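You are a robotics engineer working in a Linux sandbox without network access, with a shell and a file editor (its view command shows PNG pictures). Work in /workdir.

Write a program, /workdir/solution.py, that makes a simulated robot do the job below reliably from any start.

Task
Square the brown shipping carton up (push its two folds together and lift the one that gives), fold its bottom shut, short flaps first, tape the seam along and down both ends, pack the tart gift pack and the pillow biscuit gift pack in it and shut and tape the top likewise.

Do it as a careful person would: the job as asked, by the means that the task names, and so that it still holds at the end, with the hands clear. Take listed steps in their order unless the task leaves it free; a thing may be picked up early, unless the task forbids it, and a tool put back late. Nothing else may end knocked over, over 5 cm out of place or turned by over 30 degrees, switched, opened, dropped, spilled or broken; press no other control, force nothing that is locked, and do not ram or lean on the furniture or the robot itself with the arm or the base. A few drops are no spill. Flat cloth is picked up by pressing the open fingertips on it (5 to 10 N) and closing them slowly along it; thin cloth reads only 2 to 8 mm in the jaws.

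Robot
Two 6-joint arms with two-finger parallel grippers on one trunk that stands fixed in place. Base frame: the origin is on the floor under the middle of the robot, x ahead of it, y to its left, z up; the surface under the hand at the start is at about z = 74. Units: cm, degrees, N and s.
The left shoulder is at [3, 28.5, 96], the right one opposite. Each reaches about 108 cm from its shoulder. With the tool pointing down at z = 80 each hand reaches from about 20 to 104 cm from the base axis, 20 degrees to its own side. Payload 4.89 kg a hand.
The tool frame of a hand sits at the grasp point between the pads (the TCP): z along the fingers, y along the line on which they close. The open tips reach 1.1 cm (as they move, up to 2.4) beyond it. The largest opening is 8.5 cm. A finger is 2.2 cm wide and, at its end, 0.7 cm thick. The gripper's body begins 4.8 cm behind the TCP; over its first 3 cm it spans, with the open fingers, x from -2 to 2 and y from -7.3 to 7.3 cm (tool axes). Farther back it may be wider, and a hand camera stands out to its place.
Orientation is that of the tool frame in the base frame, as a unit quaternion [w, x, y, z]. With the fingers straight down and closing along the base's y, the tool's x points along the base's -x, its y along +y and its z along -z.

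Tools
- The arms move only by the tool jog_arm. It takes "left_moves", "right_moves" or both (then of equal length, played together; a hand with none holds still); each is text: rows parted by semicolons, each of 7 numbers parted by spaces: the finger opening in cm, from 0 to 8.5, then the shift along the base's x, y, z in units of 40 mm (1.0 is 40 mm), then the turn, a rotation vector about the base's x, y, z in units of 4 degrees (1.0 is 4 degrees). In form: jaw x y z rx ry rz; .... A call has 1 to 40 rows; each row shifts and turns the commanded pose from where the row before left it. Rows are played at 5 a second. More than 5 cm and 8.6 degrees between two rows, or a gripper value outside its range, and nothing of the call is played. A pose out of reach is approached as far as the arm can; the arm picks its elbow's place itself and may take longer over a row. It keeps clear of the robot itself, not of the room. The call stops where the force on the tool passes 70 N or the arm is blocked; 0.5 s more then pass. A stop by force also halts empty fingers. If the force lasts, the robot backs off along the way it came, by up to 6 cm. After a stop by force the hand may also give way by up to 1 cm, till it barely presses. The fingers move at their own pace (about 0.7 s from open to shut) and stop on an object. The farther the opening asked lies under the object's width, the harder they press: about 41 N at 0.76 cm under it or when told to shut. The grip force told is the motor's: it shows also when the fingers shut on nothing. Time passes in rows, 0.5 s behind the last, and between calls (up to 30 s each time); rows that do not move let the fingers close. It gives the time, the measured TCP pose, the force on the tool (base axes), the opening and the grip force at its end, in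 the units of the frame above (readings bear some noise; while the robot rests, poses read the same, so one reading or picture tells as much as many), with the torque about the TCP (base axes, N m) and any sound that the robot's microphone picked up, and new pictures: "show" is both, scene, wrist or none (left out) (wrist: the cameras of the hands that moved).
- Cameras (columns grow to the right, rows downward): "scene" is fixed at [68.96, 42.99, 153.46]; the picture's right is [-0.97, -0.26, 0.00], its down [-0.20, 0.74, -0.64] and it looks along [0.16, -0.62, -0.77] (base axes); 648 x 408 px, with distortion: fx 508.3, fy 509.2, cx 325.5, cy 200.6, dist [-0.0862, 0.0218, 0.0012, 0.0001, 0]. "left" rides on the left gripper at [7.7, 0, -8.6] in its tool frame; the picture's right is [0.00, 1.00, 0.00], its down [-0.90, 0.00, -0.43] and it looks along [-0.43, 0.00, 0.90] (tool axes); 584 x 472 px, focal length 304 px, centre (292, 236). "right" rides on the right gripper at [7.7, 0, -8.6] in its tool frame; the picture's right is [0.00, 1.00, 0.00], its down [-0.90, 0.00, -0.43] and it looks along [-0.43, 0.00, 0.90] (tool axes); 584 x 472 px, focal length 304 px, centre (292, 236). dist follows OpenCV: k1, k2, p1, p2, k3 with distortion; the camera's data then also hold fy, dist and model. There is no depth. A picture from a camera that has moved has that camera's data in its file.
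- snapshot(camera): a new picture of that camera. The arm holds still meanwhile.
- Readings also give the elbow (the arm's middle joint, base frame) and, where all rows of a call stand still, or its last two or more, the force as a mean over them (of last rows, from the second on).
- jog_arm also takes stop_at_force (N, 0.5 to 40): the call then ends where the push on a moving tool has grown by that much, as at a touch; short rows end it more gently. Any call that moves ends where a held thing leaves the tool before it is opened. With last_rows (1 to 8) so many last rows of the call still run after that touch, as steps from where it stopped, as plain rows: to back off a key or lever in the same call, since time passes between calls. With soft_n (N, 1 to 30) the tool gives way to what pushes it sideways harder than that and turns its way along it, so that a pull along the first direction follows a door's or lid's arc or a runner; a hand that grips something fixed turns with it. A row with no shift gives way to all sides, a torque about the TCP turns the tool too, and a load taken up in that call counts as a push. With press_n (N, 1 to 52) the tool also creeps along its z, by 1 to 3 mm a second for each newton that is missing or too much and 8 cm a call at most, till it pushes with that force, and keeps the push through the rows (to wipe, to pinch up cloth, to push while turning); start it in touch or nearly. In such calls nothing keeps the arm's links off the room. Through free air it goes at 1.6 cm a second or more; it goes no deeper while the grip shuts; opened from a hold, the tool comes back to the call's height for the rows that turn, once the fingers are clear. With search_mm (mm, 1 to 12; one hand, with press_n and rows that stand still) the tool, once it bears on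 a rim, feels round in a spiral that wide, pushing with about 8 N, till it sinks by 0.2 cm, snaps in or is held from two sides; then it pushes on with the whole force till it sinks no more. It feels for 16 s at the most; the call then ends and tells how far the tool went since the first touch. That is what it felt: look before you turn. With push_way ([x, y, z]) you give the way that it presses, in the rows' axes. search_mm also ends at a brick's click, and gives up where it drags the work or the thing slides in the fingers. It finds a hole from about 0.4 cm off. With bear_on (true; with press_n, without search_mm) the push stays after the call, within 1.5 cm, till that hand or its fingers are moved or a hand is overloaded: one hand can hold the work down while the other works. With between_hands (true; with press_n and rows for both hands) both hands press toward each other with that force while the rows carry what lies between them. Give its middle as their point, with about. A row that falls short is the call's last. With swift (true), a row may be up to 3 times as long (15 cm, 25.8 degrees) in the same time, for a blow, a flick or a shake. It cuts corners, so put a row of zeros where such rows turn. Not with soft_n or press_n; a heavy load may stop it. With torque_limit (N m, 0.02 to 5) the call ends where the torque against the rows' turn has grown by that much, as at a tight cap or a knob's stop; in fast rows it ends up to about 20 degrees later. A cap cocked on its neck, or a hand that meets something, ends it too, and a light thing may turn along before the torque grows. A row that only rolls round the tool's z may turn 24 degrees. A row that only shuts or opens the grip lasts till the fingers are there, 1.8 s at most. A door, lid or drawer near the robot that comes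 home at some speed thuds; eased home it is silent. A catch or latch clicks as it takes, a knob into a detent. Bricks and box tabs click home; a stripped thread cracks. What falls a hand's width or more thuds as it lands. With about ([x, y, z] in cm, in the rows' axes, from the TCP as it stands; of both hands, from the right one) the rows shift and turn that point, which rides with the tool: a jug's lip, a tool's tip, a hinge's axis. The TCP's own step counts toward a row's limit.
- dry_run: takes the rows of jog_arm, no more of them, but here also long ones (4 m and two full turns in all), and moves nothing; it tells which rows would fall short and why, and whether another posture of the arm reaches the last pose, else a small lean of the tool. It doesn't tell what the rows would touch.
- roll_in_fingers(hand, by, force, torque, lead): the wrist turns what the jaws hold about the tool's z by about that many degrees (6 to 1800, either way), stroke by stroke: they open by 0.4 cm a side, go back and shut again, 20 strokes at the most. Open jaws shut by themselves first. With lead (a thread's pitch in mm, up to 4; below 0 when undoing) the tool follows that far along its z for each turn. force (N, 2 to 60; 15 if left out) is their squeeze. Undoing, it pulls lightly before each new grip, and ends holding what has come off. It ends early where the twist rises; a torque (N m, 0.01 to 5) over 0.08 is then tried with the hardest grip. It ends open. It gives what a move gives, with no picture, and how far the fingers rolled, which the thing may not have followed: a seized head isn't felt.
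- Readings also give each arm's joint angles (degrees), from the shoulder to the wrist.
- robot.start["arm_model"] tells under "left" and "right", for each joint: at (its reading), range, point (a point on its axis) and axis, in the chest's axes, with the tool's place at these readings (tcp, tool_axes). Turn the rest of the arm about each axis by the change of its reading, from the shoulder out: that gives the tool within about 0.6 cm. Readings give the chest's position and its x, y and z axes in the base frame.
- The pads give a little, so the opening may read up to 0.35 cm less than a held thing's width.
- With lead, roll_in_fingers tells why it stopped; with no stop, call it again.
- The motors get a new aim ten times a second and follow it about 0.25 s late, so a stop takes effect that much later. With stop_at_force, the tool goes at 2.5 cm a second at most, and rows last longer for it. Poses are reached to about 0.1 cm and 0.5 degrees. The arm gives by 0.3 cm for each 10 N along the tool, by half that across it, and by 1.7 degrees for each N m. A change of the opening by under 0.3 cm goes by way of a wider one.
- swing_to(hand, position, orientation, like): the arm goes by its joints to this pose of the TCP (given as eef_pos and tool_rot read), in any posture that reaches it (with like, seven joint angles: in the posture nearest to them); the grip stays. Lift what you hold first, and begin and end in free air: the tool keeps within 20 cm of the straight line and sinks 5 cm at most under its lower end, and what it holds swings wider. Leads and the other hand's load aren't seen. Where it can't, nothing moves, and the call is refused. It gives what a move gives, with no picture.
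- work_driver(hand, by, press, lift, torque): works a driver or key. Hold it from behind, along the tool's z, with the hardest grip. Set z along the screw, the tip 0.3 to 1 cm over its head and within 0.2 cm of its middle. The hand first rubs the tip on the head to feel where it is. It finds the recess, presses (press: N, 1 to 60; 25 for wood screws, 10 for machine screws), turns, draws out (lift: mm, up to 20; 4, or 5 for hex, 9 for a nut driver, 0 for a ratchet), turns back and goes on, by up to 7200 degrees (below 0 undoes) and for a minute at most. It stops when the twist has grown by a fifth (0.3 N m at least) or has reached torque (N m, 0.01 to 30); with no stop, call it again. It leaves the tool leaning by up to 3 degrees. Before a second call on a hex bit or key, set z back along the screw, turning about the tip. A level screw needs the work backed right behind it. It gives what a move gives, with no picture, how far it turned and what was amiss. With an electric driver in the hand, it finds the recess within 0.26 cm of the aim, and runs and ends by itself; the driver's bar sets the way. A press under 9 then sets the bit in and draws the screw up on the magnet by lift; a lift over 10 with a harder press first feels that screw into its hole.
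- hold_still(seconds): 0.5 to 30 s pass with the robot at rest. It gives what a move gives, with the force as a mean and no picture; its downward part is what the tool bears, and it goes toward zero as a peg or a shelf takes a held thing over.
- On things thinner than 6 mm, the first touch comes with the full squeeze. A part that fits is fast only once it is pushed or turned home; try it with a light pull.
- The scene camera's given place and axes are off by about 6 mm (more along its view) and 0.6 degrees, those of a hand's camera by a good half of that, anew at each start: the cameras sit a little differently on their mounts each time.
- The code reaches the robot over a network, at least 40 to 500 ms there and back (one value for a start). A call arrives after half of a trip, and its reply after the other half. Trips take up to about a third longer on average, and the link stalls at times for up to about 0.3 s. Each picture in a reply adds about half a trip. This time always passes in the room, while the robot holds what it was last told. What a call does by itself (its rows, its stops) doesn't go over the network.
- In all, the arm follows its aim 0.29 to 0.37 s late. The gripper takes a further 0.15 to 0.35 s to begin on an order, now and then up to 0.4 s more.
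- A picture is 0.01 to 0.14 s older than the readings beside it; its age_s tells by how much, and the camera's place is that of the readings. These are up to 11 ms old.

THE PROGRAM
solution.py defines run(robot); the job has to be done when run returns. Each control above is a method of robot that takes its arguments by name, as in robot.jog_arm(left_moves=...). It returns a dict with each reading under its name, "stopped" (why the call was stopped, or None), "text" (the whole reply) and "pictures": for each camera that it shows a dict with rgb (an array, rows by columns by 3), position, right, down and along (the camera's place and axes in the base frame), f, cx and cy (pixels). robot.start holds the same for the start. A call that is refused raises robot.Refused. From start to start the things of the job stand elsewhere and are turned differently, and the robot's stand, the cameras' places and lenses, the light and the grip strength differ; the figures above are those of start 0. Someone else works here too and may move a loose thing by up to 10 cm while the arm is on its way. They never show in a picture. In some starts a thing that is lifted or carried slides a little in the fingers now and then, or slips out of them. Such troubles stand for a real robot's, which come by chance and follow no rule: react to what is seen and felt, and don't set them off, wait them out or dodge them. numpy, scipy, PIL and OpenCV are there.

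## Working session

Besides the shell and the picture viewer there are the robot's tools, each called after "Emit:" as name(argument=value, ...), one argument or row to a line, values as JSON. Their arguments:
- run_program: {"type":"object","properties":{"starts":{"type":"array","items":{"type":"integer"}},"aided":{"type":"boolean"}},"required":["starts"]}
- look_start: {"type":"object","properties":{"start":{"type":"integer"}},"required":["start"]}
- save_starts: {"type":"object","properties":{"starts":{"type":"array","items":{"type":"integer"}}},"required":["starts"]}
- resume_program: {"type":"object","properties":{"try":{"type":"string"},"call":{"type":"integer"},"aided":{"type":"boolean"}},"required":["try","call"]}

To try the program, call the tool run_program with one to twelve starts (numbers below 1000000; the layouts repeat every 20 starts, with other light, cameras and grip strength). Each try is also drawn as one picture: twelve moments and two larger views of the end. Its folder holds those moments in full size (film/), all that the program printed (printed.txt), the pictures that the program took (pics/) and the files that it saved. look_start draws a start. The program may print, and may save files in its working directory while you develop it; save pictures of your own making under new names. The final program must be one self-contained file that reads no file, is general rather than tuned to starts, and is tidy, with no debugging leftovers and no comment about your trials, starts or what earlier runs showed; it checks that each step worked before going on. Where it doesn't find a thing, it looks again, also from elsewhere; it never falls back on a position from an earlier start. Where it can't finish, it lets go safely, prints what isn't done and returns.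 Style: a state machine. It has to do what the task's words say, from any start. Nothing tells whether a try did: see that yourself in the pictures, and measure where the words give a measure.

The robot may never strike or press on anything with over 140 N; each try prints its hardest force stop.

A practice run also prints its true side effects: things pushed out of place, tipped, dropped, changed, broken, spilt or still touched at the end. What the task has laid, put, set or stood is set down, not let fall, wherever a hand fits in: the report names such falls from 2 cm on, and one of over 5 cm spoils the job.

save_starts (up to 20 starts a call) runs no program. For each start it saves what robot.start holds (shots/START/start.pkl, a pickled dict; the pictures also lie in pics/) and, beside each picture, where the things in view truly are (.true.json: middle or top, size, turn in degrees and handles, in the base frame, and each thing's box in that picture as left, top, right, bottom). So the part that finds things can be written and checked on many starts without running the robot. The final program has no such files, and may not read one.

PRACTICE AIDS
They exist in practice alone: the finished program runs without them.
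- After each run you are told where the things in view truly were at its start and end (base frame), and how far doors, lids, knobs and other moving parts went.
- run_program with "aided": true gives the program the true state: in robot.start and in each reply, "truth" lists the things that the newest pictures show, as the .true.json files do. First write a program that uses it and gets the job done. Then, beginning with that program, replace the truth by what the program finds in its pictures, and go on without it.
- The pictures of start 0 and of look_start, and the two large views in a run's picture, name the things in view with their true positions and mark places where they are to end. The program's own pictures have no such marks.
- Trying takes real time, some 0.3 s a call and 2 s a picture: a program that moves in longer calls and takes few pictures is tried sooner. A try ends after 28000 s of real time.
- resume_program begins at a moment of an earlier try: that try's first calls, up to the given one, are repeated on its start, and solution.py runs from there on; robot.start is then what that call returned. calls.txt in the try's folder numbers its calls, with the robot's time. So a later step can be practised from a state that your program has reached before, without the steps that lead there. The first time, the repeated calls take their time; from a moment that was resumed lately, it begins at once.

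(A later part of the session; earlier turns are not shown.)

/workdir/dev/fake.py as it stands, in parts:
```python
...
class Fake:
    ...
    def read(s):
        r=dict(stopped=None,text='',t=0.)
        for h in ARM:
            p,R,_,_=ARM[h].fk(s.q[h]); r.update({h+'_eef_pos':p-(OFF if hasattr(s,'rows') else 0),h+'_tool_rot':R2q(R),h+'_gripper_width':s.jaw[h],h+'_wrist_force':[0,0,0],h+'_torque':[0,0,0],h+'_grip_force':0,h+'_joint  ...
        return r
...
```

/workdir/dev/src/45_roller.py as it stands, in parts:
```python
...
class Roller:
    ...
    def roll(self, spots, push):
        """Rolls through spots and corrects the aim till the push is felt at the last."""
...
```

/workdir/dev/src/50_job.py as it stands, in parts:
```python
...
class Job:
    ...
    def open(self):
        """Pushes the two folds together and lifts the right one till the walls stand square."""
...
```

View /workdir/v/m.png

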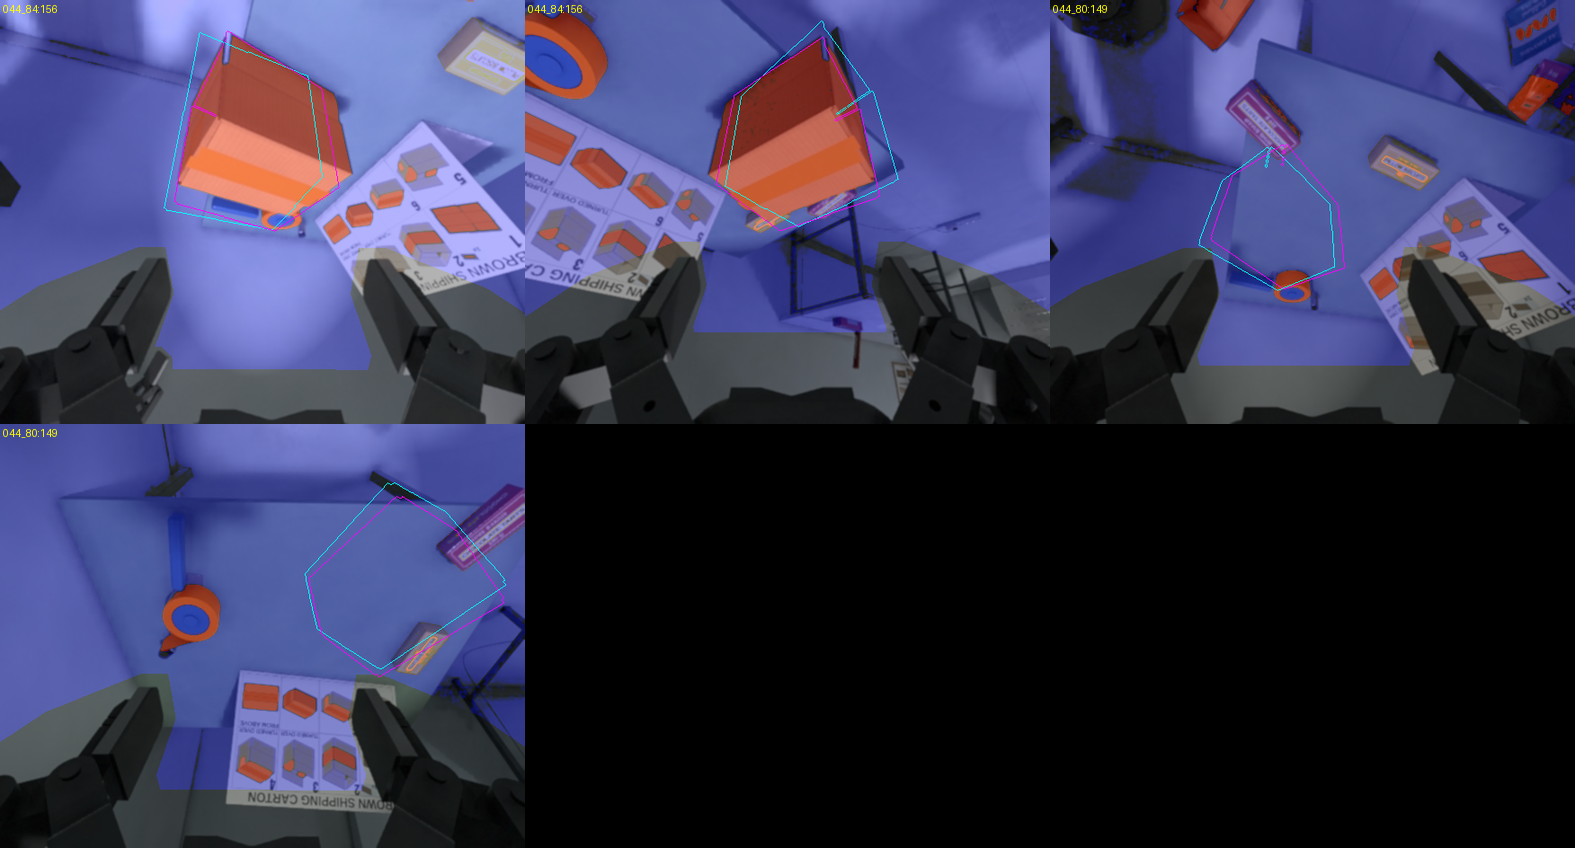

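```bash
cd /workdir/runs; python3 - <<'EOF'
import glob,re
for f in sorted(glob.glob('04[2-4]*/log.txt')):
    L=open(f).read(); o=f[:11]
    for m in re.finditer(r'((?:roll \[ +9.9.*\n)+)(?:  !.*\n)*== tape seam.*\n(roll.*)\n',L):
        g=lambda l:[re.findall(r'-?[\d.]+',x) for x in re.findall(r'\[(.*?)\]',l)]
        a=g(m[1].strip().split('\n')[-1]); b=g(m[2]); o+=' | off %5s F %5s %5s > %5s'%(a[2][0],a[1][0],a[1][2],b[1][0])
    st=None;S=[]
    for l in L.split('\n'):
        if l.startswith('=='): st=l
        if 'left the tool' in l and ('turn over' in st or 'move over' in st): S.append(l[2:40])
    print(o,S or '')
EOF
grep -l "left the tool" 03*/log.txt | head -20 | while read f; do awk -v f=$f '/^==/{s=$2" "$3} /left the tool/{print f,s,substr($0,1,45)}' $f; done | grep "turn"; sed -n '145,153p' 044_start84/calls.txt
```

```text
042_start65 | off  0.23 F   -1.  -7.6 >  -0.7 | off  0.08 F  -1.3 -10.3 >  -1.1 
042_start68 | off -0.22 F  -1.1  -6.8 >  -0.6 | off -0.09 F  -1.3 -10.4 >  -0.6 | off  0.32 F  -1.9 -15.5 >  -1.6 
042_start71 | off -0.03 F  -0.8  -6.1 >  -0.7 | off  0.14 F  -0.8  -8.7 >  -0.6 
042_start72 | off -0.08 F  -0.8  -6.4 >  -0.6 | off  0.35 F  -1.1 -10.6 >  -1.2 
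042_start73 | off  -0.2 F  -0.9  -7.3 >  -0.9 | off  -0.1 F  -1.3  -9.8 >  -0.7 | off -0.17 F  -1.9 -11.1 >  -1.5 
042_start74 | off -0.21 F   -1.  -7.3 >  -0.9 | off -0.09 F  -1.2 -10.1 >  -1.1 
043_start75 | off -0.15 F  -0.7  -8.1 >  -0.9 | off  -0.1 F  -1.4 -11.8 >  -0.9 
043_start76 | off -0.29 F   -1.  -7.3 >  -1.1 | off  0.13 F  -1.8 -11.4 >   -1. 
043_start77 | off  0.07 F  -1.2  -7.7 >   -1. | off  0.14 F   -2. -12.5 >  -0.6 
043_start78 | off -0.06 F  -0.8  -6.9 >  -0.9 | off  0.16 F  -1.3  -11. >  -0.7 
043_start79 | off -0.34 F  -0.5  -7.4 >  -0.9 | off  0.03 F  -1.8 -16.2 >  -1.1 
043_start80 | off  -0.3 F  -0.7   -7. >   -1. | off  0.25 F  -1.6 -14.2 >  -1.4 
043_start81 | off  0.06 F  -0.8  -7.1 >  -0.6 | off  0.04 F  -1.7 -10.6 >  -0.9 
043_start82 | off   0.2 F  -0.7  -6.6 >  -0.9 
043_start83 | off -0.21 F  -1.3  -6.5 >  -1.2 | off -0.04 F  -0.6 -10.7 >  -0.6 
043_start84 | off  0.08 F  -1.1  -8.4 >  -1.2 
043_start85 | off  0.08 F  -0.5  -6.5 >  -0.5 | off -0.06 F  -2.1 -17.8 >  -1.2 
043_start86 | off -0.26 F  -0.6  -6.8 >  -0.9 | off  0.15 F  -1.6 -12.2 >  -0.7 
044_start80 | off  0.22 F  -4.1  -7.8 > -11.8 
044_start82 | off -0.32 F  -0.5  -6.8 >  -0.9 | off -0.27 F  -1.3  -6.2 >  -0.9 
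044_start84 | off -0.01 F  -1.1  -8.4 >  -1.3 ['!150 stopped in row 5 (right hand): th']
044_start89 | off -0.24 F   -2.  -7.8 >  -1.1 | off -0.01 F  -0.8  -7.7 >   -1. ['!170 stopped in row 4 (right hand): th']
044_start93 | off  0.18 F  -0.5  -6.6 >  -1.2 | off  -0.6 F  -1.7  -9.5 >  -0.8 
145 409.6 s snapshot
146 410.1 s snapshot
147 412.2 s jog_arm
148 414.2 s jog_arm
149 415.9 s jog_arm
150 417.6 s jog_arm
151 422.5 s jog_arm
152 424.6 s jog_arm
153 426.6 s jog_arm
```

```bash
cd /workdir/runs; sed -n '/== take pack @19/,$p' 044_start93/log.txt | grep -v -E "^#[0-9]+ (carton|fit_carton|gun)" | cut -c1-110 | awk '/^roll/{ if(n++>13 && !/snap/) next } {print}' | head -70; echo 89; sed -n '/== bring pack/,$p' 044_start89/log.txt | grep -v -E "^#[0-9]+ (fit_carton|gun)|^==" | cut -c1-140 | head -40
```

```text
== take pack @194 t533
#196 pack pillow[96.   4.3 75.9] y24.6 w5.6 sup [0.98 0.53] err [0.1 0.1 0. ] 0s
== bring pack @196 t538
#198 pack pillow[95.9  3.9 75.9] y25.3 w5.6 sup [0.92 0.92] err [ 0.  -0.3  0. ] 0s
== take pack @205 t598
#207 pack pillow[76.   5.4 75.9] y29.9 w5.6 sup [0.96 0.83] err [0.2 0.1 0. ] 0s
#209 pack pillow[75.9  5.1 75.9] y29.9 w5.6 sup [0.86 0.66] err [ 0.1 -0.2  0. ] 0s
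== put pack @212 t621
#216 held_pack pillow[ 65.3 -16.7  92.6] y-99.2 w5.6 sup [0.84] err [ 0.  0. -0.] 0s
== check pack @220 t652
#222 in_carton 13.625 sup []  0s
== look @222 t657
== fold short @225 t661
== look @233 t702
== fold long @236 t707
  !246  left hand out of reach, approached as far as the arm can: row 1 (row 1: the arm can't take that pose f
== find gun @251 t751
== take gun @253 t760
== aim roller @258 t775
#261 held_gun [ 71.3 -18.2  86.8] y-119.6 sup [] err [ 0.1  0.3 -0. ] 0s
== tape far end @261 t784
roll [ 11.7  -4.8 -30. ] [-0.1  0.2 -0.1] [0.8 0.  0. ]  2.47 T0.14
roll [ 11.7  -4.8 -30. ] [-2.5 -0.4 -0.2] [0.24 0.   0.  ]  2.47 T0.45
roll [ 11.7  -4.8 -30. ] [-4.  -0.1 -0.4] [-0.07  0.    0.  ]  2.47 T0.68
roll [ 11.7  -4.8 -30. ] [-3.6 -0.2 -0.3] [-0.24  0.    0.  ]  2.47 T0.66
roll [ 11.7  -4.8 -30. ] [-5.  -0.4 -0.1] [-0.43  0.    0.  ]  rip 2.47 T0.90
  !268  heard: snap, rip
roll [ 11.7  -3.  -30. ] [-5.2 -0.1  0.4] [-0.49  0.    0.  ]  snap, rip 2.47 T0.93
roll [ 11.7  -1.1 -30. ] [-4.9 -0.1  0.3] [-0.54  0.    0.  ]  rip 2.47 T0.94
roll [ 11.7  -0.3 -30. ] [-5.3  0.1  0.4] [-0.6  0.   0. ]  rip 2.47 T1.02
roll [ 11.7   0.2 -30. ] [-5.4 -0.   0.7] [-0.6  0.   0. ]  2.47 T1.08
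roll [ 11.7   0.6 -30. ] [-5.4 -0.3  0.7] [-0.6  0.   0. ]  2.47 T1.05
roll [ 11.7   1.  -30. ] [-5.  -0.3 -2.5] [-0.6  0.   0. ]  rip 2.47 T0.58
roll [ 11.7   1.5 -30. ] [-0.7 -0.2 -0.8] [-0.6  0.   0. ]  2.47 T0.08
roll [  9.9   1.4 -10. ] [-1.7 -0.1 -9.5] [-0.6  0.   0.7]  2.44 T0.31
== tape seam @276 t818
roll [ 7.5  1.4 -8.5] [-0.8 -0.1 -7.5] [-0.6   0.    0.79]  rip 2.44 T0.36
== tape near end @286 t860
  !294  heard: snap, rip
  !295  heard: snap
== put gun back @297 t884
== find gun @302 t907
== look @304 t910
== check seam @307 t915
#310 tape_shown {'far end': 0.38, 'near end': 0.52, 'seam': 0.77} sup []  0s
== finish @310 t921
The carton is packed and taped shut.
89
#207 pack pillow[96.6  6.  75.9] y-60.6 w5.6 sup [0.89 0.59] err [-0.1  0.   0. ] 0s
#216 pack pillow[80.7  5.2 75.9] y-58.7 w5.6 sup [0.75 0.64] err [0.3 0.1 0. ] 0s
#218 pack pillow[80.3  5.1 75.9] y-59.8 w5.6 sup [0.78 0.45] err [-0.1  0.   0. ] 0s
#224 held_pack pillow[ 67.6 -17.5  92.4] y-98.5 w5.6 sup [0.9] err [ 0.   0.1 -0.2] 0s
#230 in_carton 18.4375 sup []  0s
#233 carton K[ 68.6 -17.7  79.2] y172 z-1.00 a87 [[90, 90, 90, 90], [0, 0, -27, -27]] sup [0.88] err [ 0.1 -0.1 -0. ] 0.1 a-0 f1 1s
#244 carton K[ 68.7 -17.8  79.2] y173 z-1.00 a87 [[90, 90, 90, 90], [85, 85, -27, -27]] sup [0.89] err [ 0.2 -0.1 -0. ] 0.1 a-0 f3 1s
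#251 carton K[ 71.6 -17.1  79.2] y143 z-1.00 a87 [[90, 90, 90, 90], [85, 85, -27, 0]] sup [0.89] err [ 0.  -0.2 -0. ] 0.3 a-0 f4 1s
#259 carton K[ 72.1 -16.4  79.2] y145 z-1.00 a89 [[90, 90, 90, 90], [90, 90, 90, 90]] sup [0.95] err [ 0.1 -0.1 -0. ] 0.1 a-0 f1 1s
#282 held_gun [ 75.4 -18.6  87.4] y-3.1 sup [] err [ 0.  -0.1 -0. ] 0s
roll [ 11.7  -4.8 -30. ] [-0.7  0.  -0.1] [0.8 0.  0. ]  2.17 T0.24
roll [ 11.7  -4.8 -30. ] [-4.4 -0.1 -0.5] [0.31 0.   0.  ]  rip 2.17 T0.83
roll [ 11.7  -4.8 -30. ] [-5.3 -0.4 -0.1] [0.18 0.   0.  ]  2.17 T0.94
roll [ 11.7  -3.  -30. ] [-4.6  0.3  0.6] [0.15 0.   0.  ]  rip 2.17 T0.93
roll [ 11.7  -1.1 -30. ] [-5.   0.   0.6] [0.04 0.   0.  ]  rip 2.17 T1.01
roll [ 11.7  -0.3 -30. ] [-5.3  0.2  0.4] [-0.01  0.    0.  ]  2.17 T1.05
roll [ 11.7   0.2 -30. ] [-6.3 -0.2 -1.5] [-0.01  0.    0.  ]  2.17 T0.93
roll [ 11.7   0.6 -30. ] [-2.8  0.5 -1.3] [-0.01  0.    0.  ]  2.17 T0.36
roll [ 11.7   1.  -30. ] [-1.6 -0.3  0.1] [-0.01  0.    0.  ]  2.17 T0.34
roll [ 11.7   1.5 -30. ] [-1.4 -0.1  0.1] [-0.01  0.    0.  ]  2.17 T0.33
roll [  9.9   1.4 -10. ] [-0.8  0.  -7.7] [-0.01  0.    0.7 ]  rip 2.17 T0.46
roll [ 7.5  1.4 -8.5] [-1.   0.9 -8.7] [-0.01  0.    0.71]  rip 2.17 T0.44
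roll [ 5.   1.4 -6. ] [-0.9  1.3 -7.8] [-0.01  0.    0.76]  rip, rip 2.17 T0.41
roll [ 2.5  1.4 -3.5] [-1.2  1.9 -9.5] [-0.01  0.    0.78]  rip 2.17 T0.38
roll [-1.   1.4  0. ] [-0.7  0.8 -7.4] [-0.01  0.    0.84]  rip, rip 2.17 T0.21
roll [-4.   1.4 24.8] [-0.7  1.2 -7.4] [-0.01  0.    0.84]  rip, rip 2.17 T0.42
roll [-6.5  1.4 45.4] [-0.5  0.7 -7.6] [-0.01  0.    0.84]  rip 2.17 T0.76
roll [-9.   1.4 66. ] [-0.6  0.1 -7.7] [-0.01  0.    0.84]  rip, rip 2.17 T1.12
roll [-10.    1.4  66. ] [-0.5  0.4 -7.8] [-0.01  0.    0.86]  2.17 T1.05
roll [-10.5   1.4  66. ] [ 2.6  0.4 -3.5] [-0.01  0.    0.86]  2.17 T0.28
roll [-11.    1.4  66. ] [ 0.   0.3 -0.1] [-0.01  0.    0.86]  2.17 T0.38
roll [-11.7  -1.6  66. ] [11.3  0.8 -4.4] [0.44 0.   0.86]  2.17 T0.90
roll [-11.7  -3.2  66. ] [ 15.4   1.5 -14. ] [0.03 0.   0.86]  2.17 T0.67
roll [-11.7  -4.8  66. ] [-0.3  0.2  0.3] [-0.67  0.    0.86]  2.17 T0.36
roll [-11.7  -4.8  66. ] [-0.1 -0.1  0.2] [-0.25  0.    0.86]  2.17 T0.39
roll [-11.7  -4.8  66. ] [ 5.3  0.9 -1.3] [0.16 0.   0.86]  rip 2.17 T0.71
  !315  heard: snap
#327 carton K[ 72.5 -16.6  79.2] y146 z-1.00 a89 [[90, 90, 90, 90], [90, 90, 90, 90]] sup [0.96] err [ 0.  -0.2 -0. ] 0.4 a-0 f3 1s
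#330 tape_shown {'far end': 0.32, 'near end': 0.45, 'seam': 0.8} sup []  0s
The carton is packed and taped shut.
```

```bash
cd /workdir && wc -l dev/src/* && cat dev/src/10_base.py dev/src/20_rig.py
```

```text
  132 dev/src/10_base.py
  205 dev/src/20_rig.py
  118 dev/src/30_carton.py
  218 dev/src/35_view.py
  149 dev/src/40_eyes.py
   76 dev/src/45_roller.py
  789 dev/src/50_job.py
 1687 total
import collections
import itertools

import cv2
import numpy as np
from scipy import linalg, ndimage
from scipy.spatial.transform import Rotation

# ---------------------------------------------------------------- sizes (cm)

TABLE = 74.0                        # height of the table top
LONG, SHORT = 20.0, 14.0            # the carton's walls, from fold to fold
BOARD = 0.35
FLAP = 7.15
LONG_HINGE, SHORT_HINGE = 5.05, 4.65    # the flaps' creases, from the middle of the walls
PACK = np.array([12.5, 5.6, 3.8])
ROLLER = 1.35                       # radius of the tape gun's roller
TAPE_WIDTH = 4.8
TAPE_END = 4.8                      # how far the tape goes down each end
FINGER = 1.1                        # half the width of a finger


# ---------------------------------------------------------------- geometry

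X, Y, Z = np.eye(3)
HANDS = ("left", "right")
SIDE = {"left": 1, "right": -1}


def vec(*values):
    return np.array(values, float)


def unit(v):
    return np.asarray(v, float) / np.linalg.norm(v)


def sin(degrees):
    return np.sin(np.radians(degrees))


def cos(degrees):
    return np.cos(np.radians(degrees))


def wrap(degrees, period=360.0):
    return (degrees + period / 2) % period - period / 2


def shift(*v):
    """A pose (4 x 4) that only shifts."""
    m = np.eye(4)
    m[:3, 3] = v[0] if len(v) == 1 else v
    return m


def turn(axis, degrees):
    """A pose that only turns about a unit axis."""
    x, y, z = axis
    cross = np.array([[0, -z, y], [z, 0, -x], [-y, x, 0]])
    m = np.eye(4)
    m[:3, :3] += sin(degrees) * cross + (1 - cos(degrees)) * cross @ cross
    return m


def facing(z, x):
    """The turn whose z axis is z and whose x axis is as near to x as can be."""
    z = unit(z)
    x = unit(x - z * np.dot(x, z))
    m = np.eye(4)
    m[:3, :3] = np.stack([x, np.cross(z, x), z], 1)
    return m


def level(x, y, z, yaw):
    return shift(x, y, z) @ turn(Z, yaw)


def place(pose, points):
    return np.asarray(points, float) @ pose[:3, :3].T + pose[:3, 3]


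def inverse(pose):
    return np.linalg.inv(pose)


def heading(pose):
    return np.degrees(np.arctan2(pose[1, 0], pose[0, 0]))


def between(a, b):
    """Shift and rotation vector (degrees) that lead from pose a to pose b."""
    return b[:3, 3] - a[:3, 3], np.degrees(Rotation.from_matrix(b[:3, :3] @ a[:3, :3].T).as_rotvec())


def blend(a, b, part):
    d, w = between(a, b)
    m = a.copy()
    m[:3, :3] = Rotation.from_rotvec(np.radians(w * part)).as_matrix() @ a[:3, :3]
    m[:3, 3] += d * part
    return m


def steps(first, last, longest):
    """Evenly spaced values after first, up to and including last."""
    return np.linspace(first, last, max(1, int(np.ceil(abs(last - first) / longest - 1e-6))) + 1)[1:]


def lean(toward, degrees, camera):
    """The turn of a tool that points down, its body leaning toward a level direction."""
    return facing(-Z * cos(degrees) - unit(toward) * sin(degrees), camera)


def tip_reach(jaw):
    """How far the fingertips stand beyond the tool's centre point."""
    return float(np.interp(jaw, [0, 2, 4, 5, 6, 7, 8.5], [2.36, 2.35, 2.2, 2.08, 1.9, 1.65, 1.12]))


def tip(point, orientation, jaw, x=0.0, y=0.0):
    """The tool pose that puts the spot (x, y) of the fingertips' end on a point."""
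    return shift(point) @ orientation @ shift(-x, -y, -tip_reach(jaw))


def each(poses):
    """A list of {hand: pose} as {hand: list of poses}."""
    return {hand: [p[hand] for p in poses] for hand in poses[0]}


def raised(poses, by):
    return {hand: shift(0, 0, by) @ pose for hand, pose in poses.items()}


# ---------------------------------------------------------------- the two arms

FOLDED_ELBOW, FOLDED_WRIST = 158, 148     # beyond these angles an arm meets itself
JOINT_RADIUS = 7.0
HAND_POINTS = vec((0, 5.5, -5), (0, -5.5, -5), (8, 0, -10), (-4, 0, -10), (0, 0, -14), (0, 0, -20))


class Trouble(Exception):
    """A step did not work."""


class Dropped(Trouble):
    """A held thing has left the fingers."""


class Moved(Trouble):
    """A thing is no longer where it was seen."""


class Arm:
    """One arm's chain of joints, to foresee what it can reach."""

    def __init__(self, model, chest):
        self.at = np.array(model["at"], float)
        self.low, self.high = np.array(model["range"], float).T
        self.points = np.array(model["point"], float) + chest
        self.axes = np.array(model["axis"], float)
        self.tool = shift(np.array(model["tcp"]) + chest)
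        self.tool[:3, :3] = np.array(model["tool_axes"]).T

    def forward(self, angles):
        """The tool's pose, and a point on each joint's axis and that axis."""
        m, points, axes = np.eye(4), [], []
        for point, axis, by in zip(self.points, self.axes, angles - self.at):
            points.append(place(m, point))
            axes.append(m[:3, :3] @ axis)
            m = m @ shift(point) @ turn(axis, by) @ shift(-point)
        return m @ self.tool, np.array(points), np.array(axes)

    def solve(self, goal):
        """Joint angles for a tool pose in the arm's usual posture, and by how much they miss it."""
        angles = self.at.copy()
        for _ in range(60):
            pose, points, axes = self.forward(angles)
            d, w = between(pose, goal)
            miss = np.r_[d, 20 * np.radians(w)]
            if np.linalg.norm(miss) < 0.05:
                break
            slope = np.vstack([np.cross(axes, pose[:3, 3] - points).T, 20 * axes.T])
            step = np.degrees(np.linalg.solve(slope.T @ slope + np.eye(len(angles)), slope.T @ miss))
            angles += step * min(1, 12 / np.abs(step[:-1]).max())
            angles[:-1] = np.clip(angles[:-1], self.low[:-1], self.high[:-1])
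        angles[-1] = wrap(angles[-1])
        return angles, np.linalg.norm(miss)

    def spare(self, goal):
        """Degrees left to the nearest joint stop or to a stretched elbow; below 0 if out of reach."""
        angles, miss = self.solve(goal)
        room = np.minimum(angles - self.low, self.high - angles)
        room[3] = min(angles[3] - 14, FOLDED_ELBOW - angles[3])
        room[5] = FOLDED_WRIST - angles[5]
        return -miss if miss > 0.1 else room[self.high > self.low].min()

    def rightmost(self, goal):
        """The least y that the arm's joints take up."""
        return self.forward(self.solve(goal)[0])[1][:, 1].min() - JOINT_RADIUS

    def within_reach(self, pose):
        """The pose, leant and then drawn toward the shoulder as far as it takes to keep the elbow bent."""
        inward = unit((self.points[0] - pose[:3, 3]) * [1, 1, 0])
        for count in range(18):
            angles, miss = self.solve(pose)
            if miss < 0.1 and angles[3] > 25:
                break
            if count < 6:
                pose = shift(pose[:3, 3]) @ turn(np.cross(Z, inward), 4) @ shift(-pose[:3, 3]) @ pose
            else:
                pose = shift(1.5 * inward) @ pose
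        return pose


class Rig:
    """Moves the hands through poses and keeps the newest readings."""

    def __init__(self, robot):
        self.robot = robot
        self.now = robot.start
        self.arms = {h: Arm(self.now["arm_model"][h], vec(*self.now["chest position"])) for h in HANDS}
        self.aim = {h: self.pose(h) for h in HANDS}
        self.jaw = {h: min(8.5, self.width(h)) for h in HANDS}
        self.holds = dict.fromkeys(HANDS)       # what each hand carries
        self.heard = ""

    def pose(self, hand):
        w, x, y, z = self.now[hand + "_tool_rot"]
        m = shift(self.now[hand + "_eef_pos"])
        m[:3, :3] = Rotation.from_quat([x, y, z, w]).as_matrix()
        return m

    def force(self, hand):
        return vec(*self.now.get(hand + "_mean force", self.now[hand + "_wrist_force"]))

    def torque(self, hand):
        """The torque on a tool in its own axes."""
        return vec(*self.now[hand + "_torque"]) @ self.pose(hand)[:3, :3]

    def width(self, hand):
        return float(self.now[hand + "_gripper_width"])

    def move(self, left=None, right=None, jaw=None, step=3.0, swing=6.0, rest=0, **options):
        """Goes through a pose or a list of poses with one hand or both; tells why it stopped, if it did.

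        jaw is the opening of the moving hands. step (cm) and swing (degrees) are the longest row;
        rest rows stand still at the end.
        """
        ways = {h: [w] if isinstance(w, np.ndarray) else list(w)
                for h, w in zip(HANDS, (left, right)) if w is not None}
        if jaw is not None:
            self.jaw.update(dict.fromkeys(ways, float(np.clip(jaw, 0, 8.5))))
        at = {h: self.aim[h] for h in ways}
        rows = []
        for i in range(max(len(w) for w in ways.values())):
            to = {h: w[min(i, len(w) - 1)] for h, w in ways.items()}
            gaps = [between(at[h], to[h]) for h in ways]
            count = max(max(np.linalg.norm(d) / step, np.linalg.norm(w) / swing) for d, w in gaps)
            parts = steps(0, 1, 1 / max(count, 1))
            rows += [{h: blend(at[h], to[h], part) for h in ways} for part in parts]
            at = to
        rows += [at] * rest
        for batch in np.array_split(rows, (len(rows) + 39) // 40):
            stopped = self._play(batch, options)
            if stopped:
                return stopped
        return None

    def _play(self, rows, options):
        moves = {}
        for hand in rows[0]:
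            lines = []
            for row in rows:
                d, w = between(self.aim[hand], row[hand])
                lines.append(" ".join("%.5f" % v for v in (self.jaw[hand], *(d / 4), *(w / 4))))
                self.aim[hand] = row[hand]
            moves[hand + "_moves"] = "; ".join(lines)
        try:
            self.now = self.robot.jog_arm(**moves, **options)
        except self.robot.Refused as refusal:
            self.aim = {h: self.pose(h) for h in HANDS}
            raise Trouble("a move was refused: %s" % refusal)
        self.heard += " ".join(line for line in self.now["text"].split("\n") if line.startswith("heard"))
        stopped = self.now["stopped"] or ("out of reach" if "out of reach" in self.now["text"] else None)
        if stopped:
            self.aim = {h: self.pose(h) for h in HANDS}
        for hand in HANDS:
            told = stopped and "left the tool" in stopped and hand + " hand" in stopped
            if self.holds[hand] and (told or self.width(hand) < self.jaw[hand] + 0.4):
                thing, self.holds[hand] = self.holds[hand], None
                raise Dropped("the %s has left the fingers" % thing)
        return stopped

    def go(self, left=None, right=None, **options):
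        """A move that has to get through."""
        stopped = self.move(left, right, **options)
        if stopped:
            raise Trouble("a move was " + stopped.split(";")[0])

    def way(self, hand, goal, height):
        """Up, across at a height and down again, rolling the way that the wrist's stops allow."""
        start = self.aim[hand]
        roll = self.now[hand + "_joint angles"][-1] - self.arms[hand].solve(goal)[0][-1]
        roll *= -np.sign(self.arms[hand].axes[-1] @ self.arms[hand].tool[:3, 2])
        first, last = (shift(0, 0, max(0, height - p[2, 3])) @ p for p in (start, goal))
        parts = np.linspace(0, 1, 5)
        poses = [blend(first, last @ turn(Z, -roll), t) @ turn(Z, roll * t) for t in parts]
        return [self.arms[hand].within_reach(pose) for pose in poses] + [goal]

    def follow(self, ways, **options):
        """Goes through {hand: poses}; goes on where empty fingers lost touch or a pose on the way was out of reach."""
        for _ in range(5):
            stopped = self.move(**ways, **options)
            if not stopped:
                return
            if "left the tool" not in stopped and "out of reach" not in stopped:
                break
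            gaps = sum(np.array([np.linalg.norm((p - self.aim[h]) * [20, 20, 20, 1]) for p in way]) for h, way in ways.items())
            if gaps[-1] < 1.5 and "out of reach" in stopped:
                return
            first = min(int(np.argmin(gaps)) + ("out of reach" in stopped), len(gaps) - 1)
            ways = {h: way[first:] for h, way in ways.items()}
        raise Trouble("a move was " + stopped.split(";")[0])

    def travel(self, goals, height=0.0, jaw=None):
        self.follow({h: self.way(h, goal, height) for h, goal in goals.items()}, jaw=jaw, step=4.0, swing=8.0)

    def touch(self, hand, goal, force=3.0, step=0.3):
        """Creeps toward a pose; tells whether something was met on the way."""
        return bool(self.move(**{hand: goal}, stop_at_force=force, step=step))

    def grip(self, hands, jaw, rest=6):
        self.move(**{h: self.aim[h] for h in hands}, jaw=jaw, rest=rest)

    def wait(self, seconds):
        self.now = self.robot.hold_still(seconds=seconds)
```

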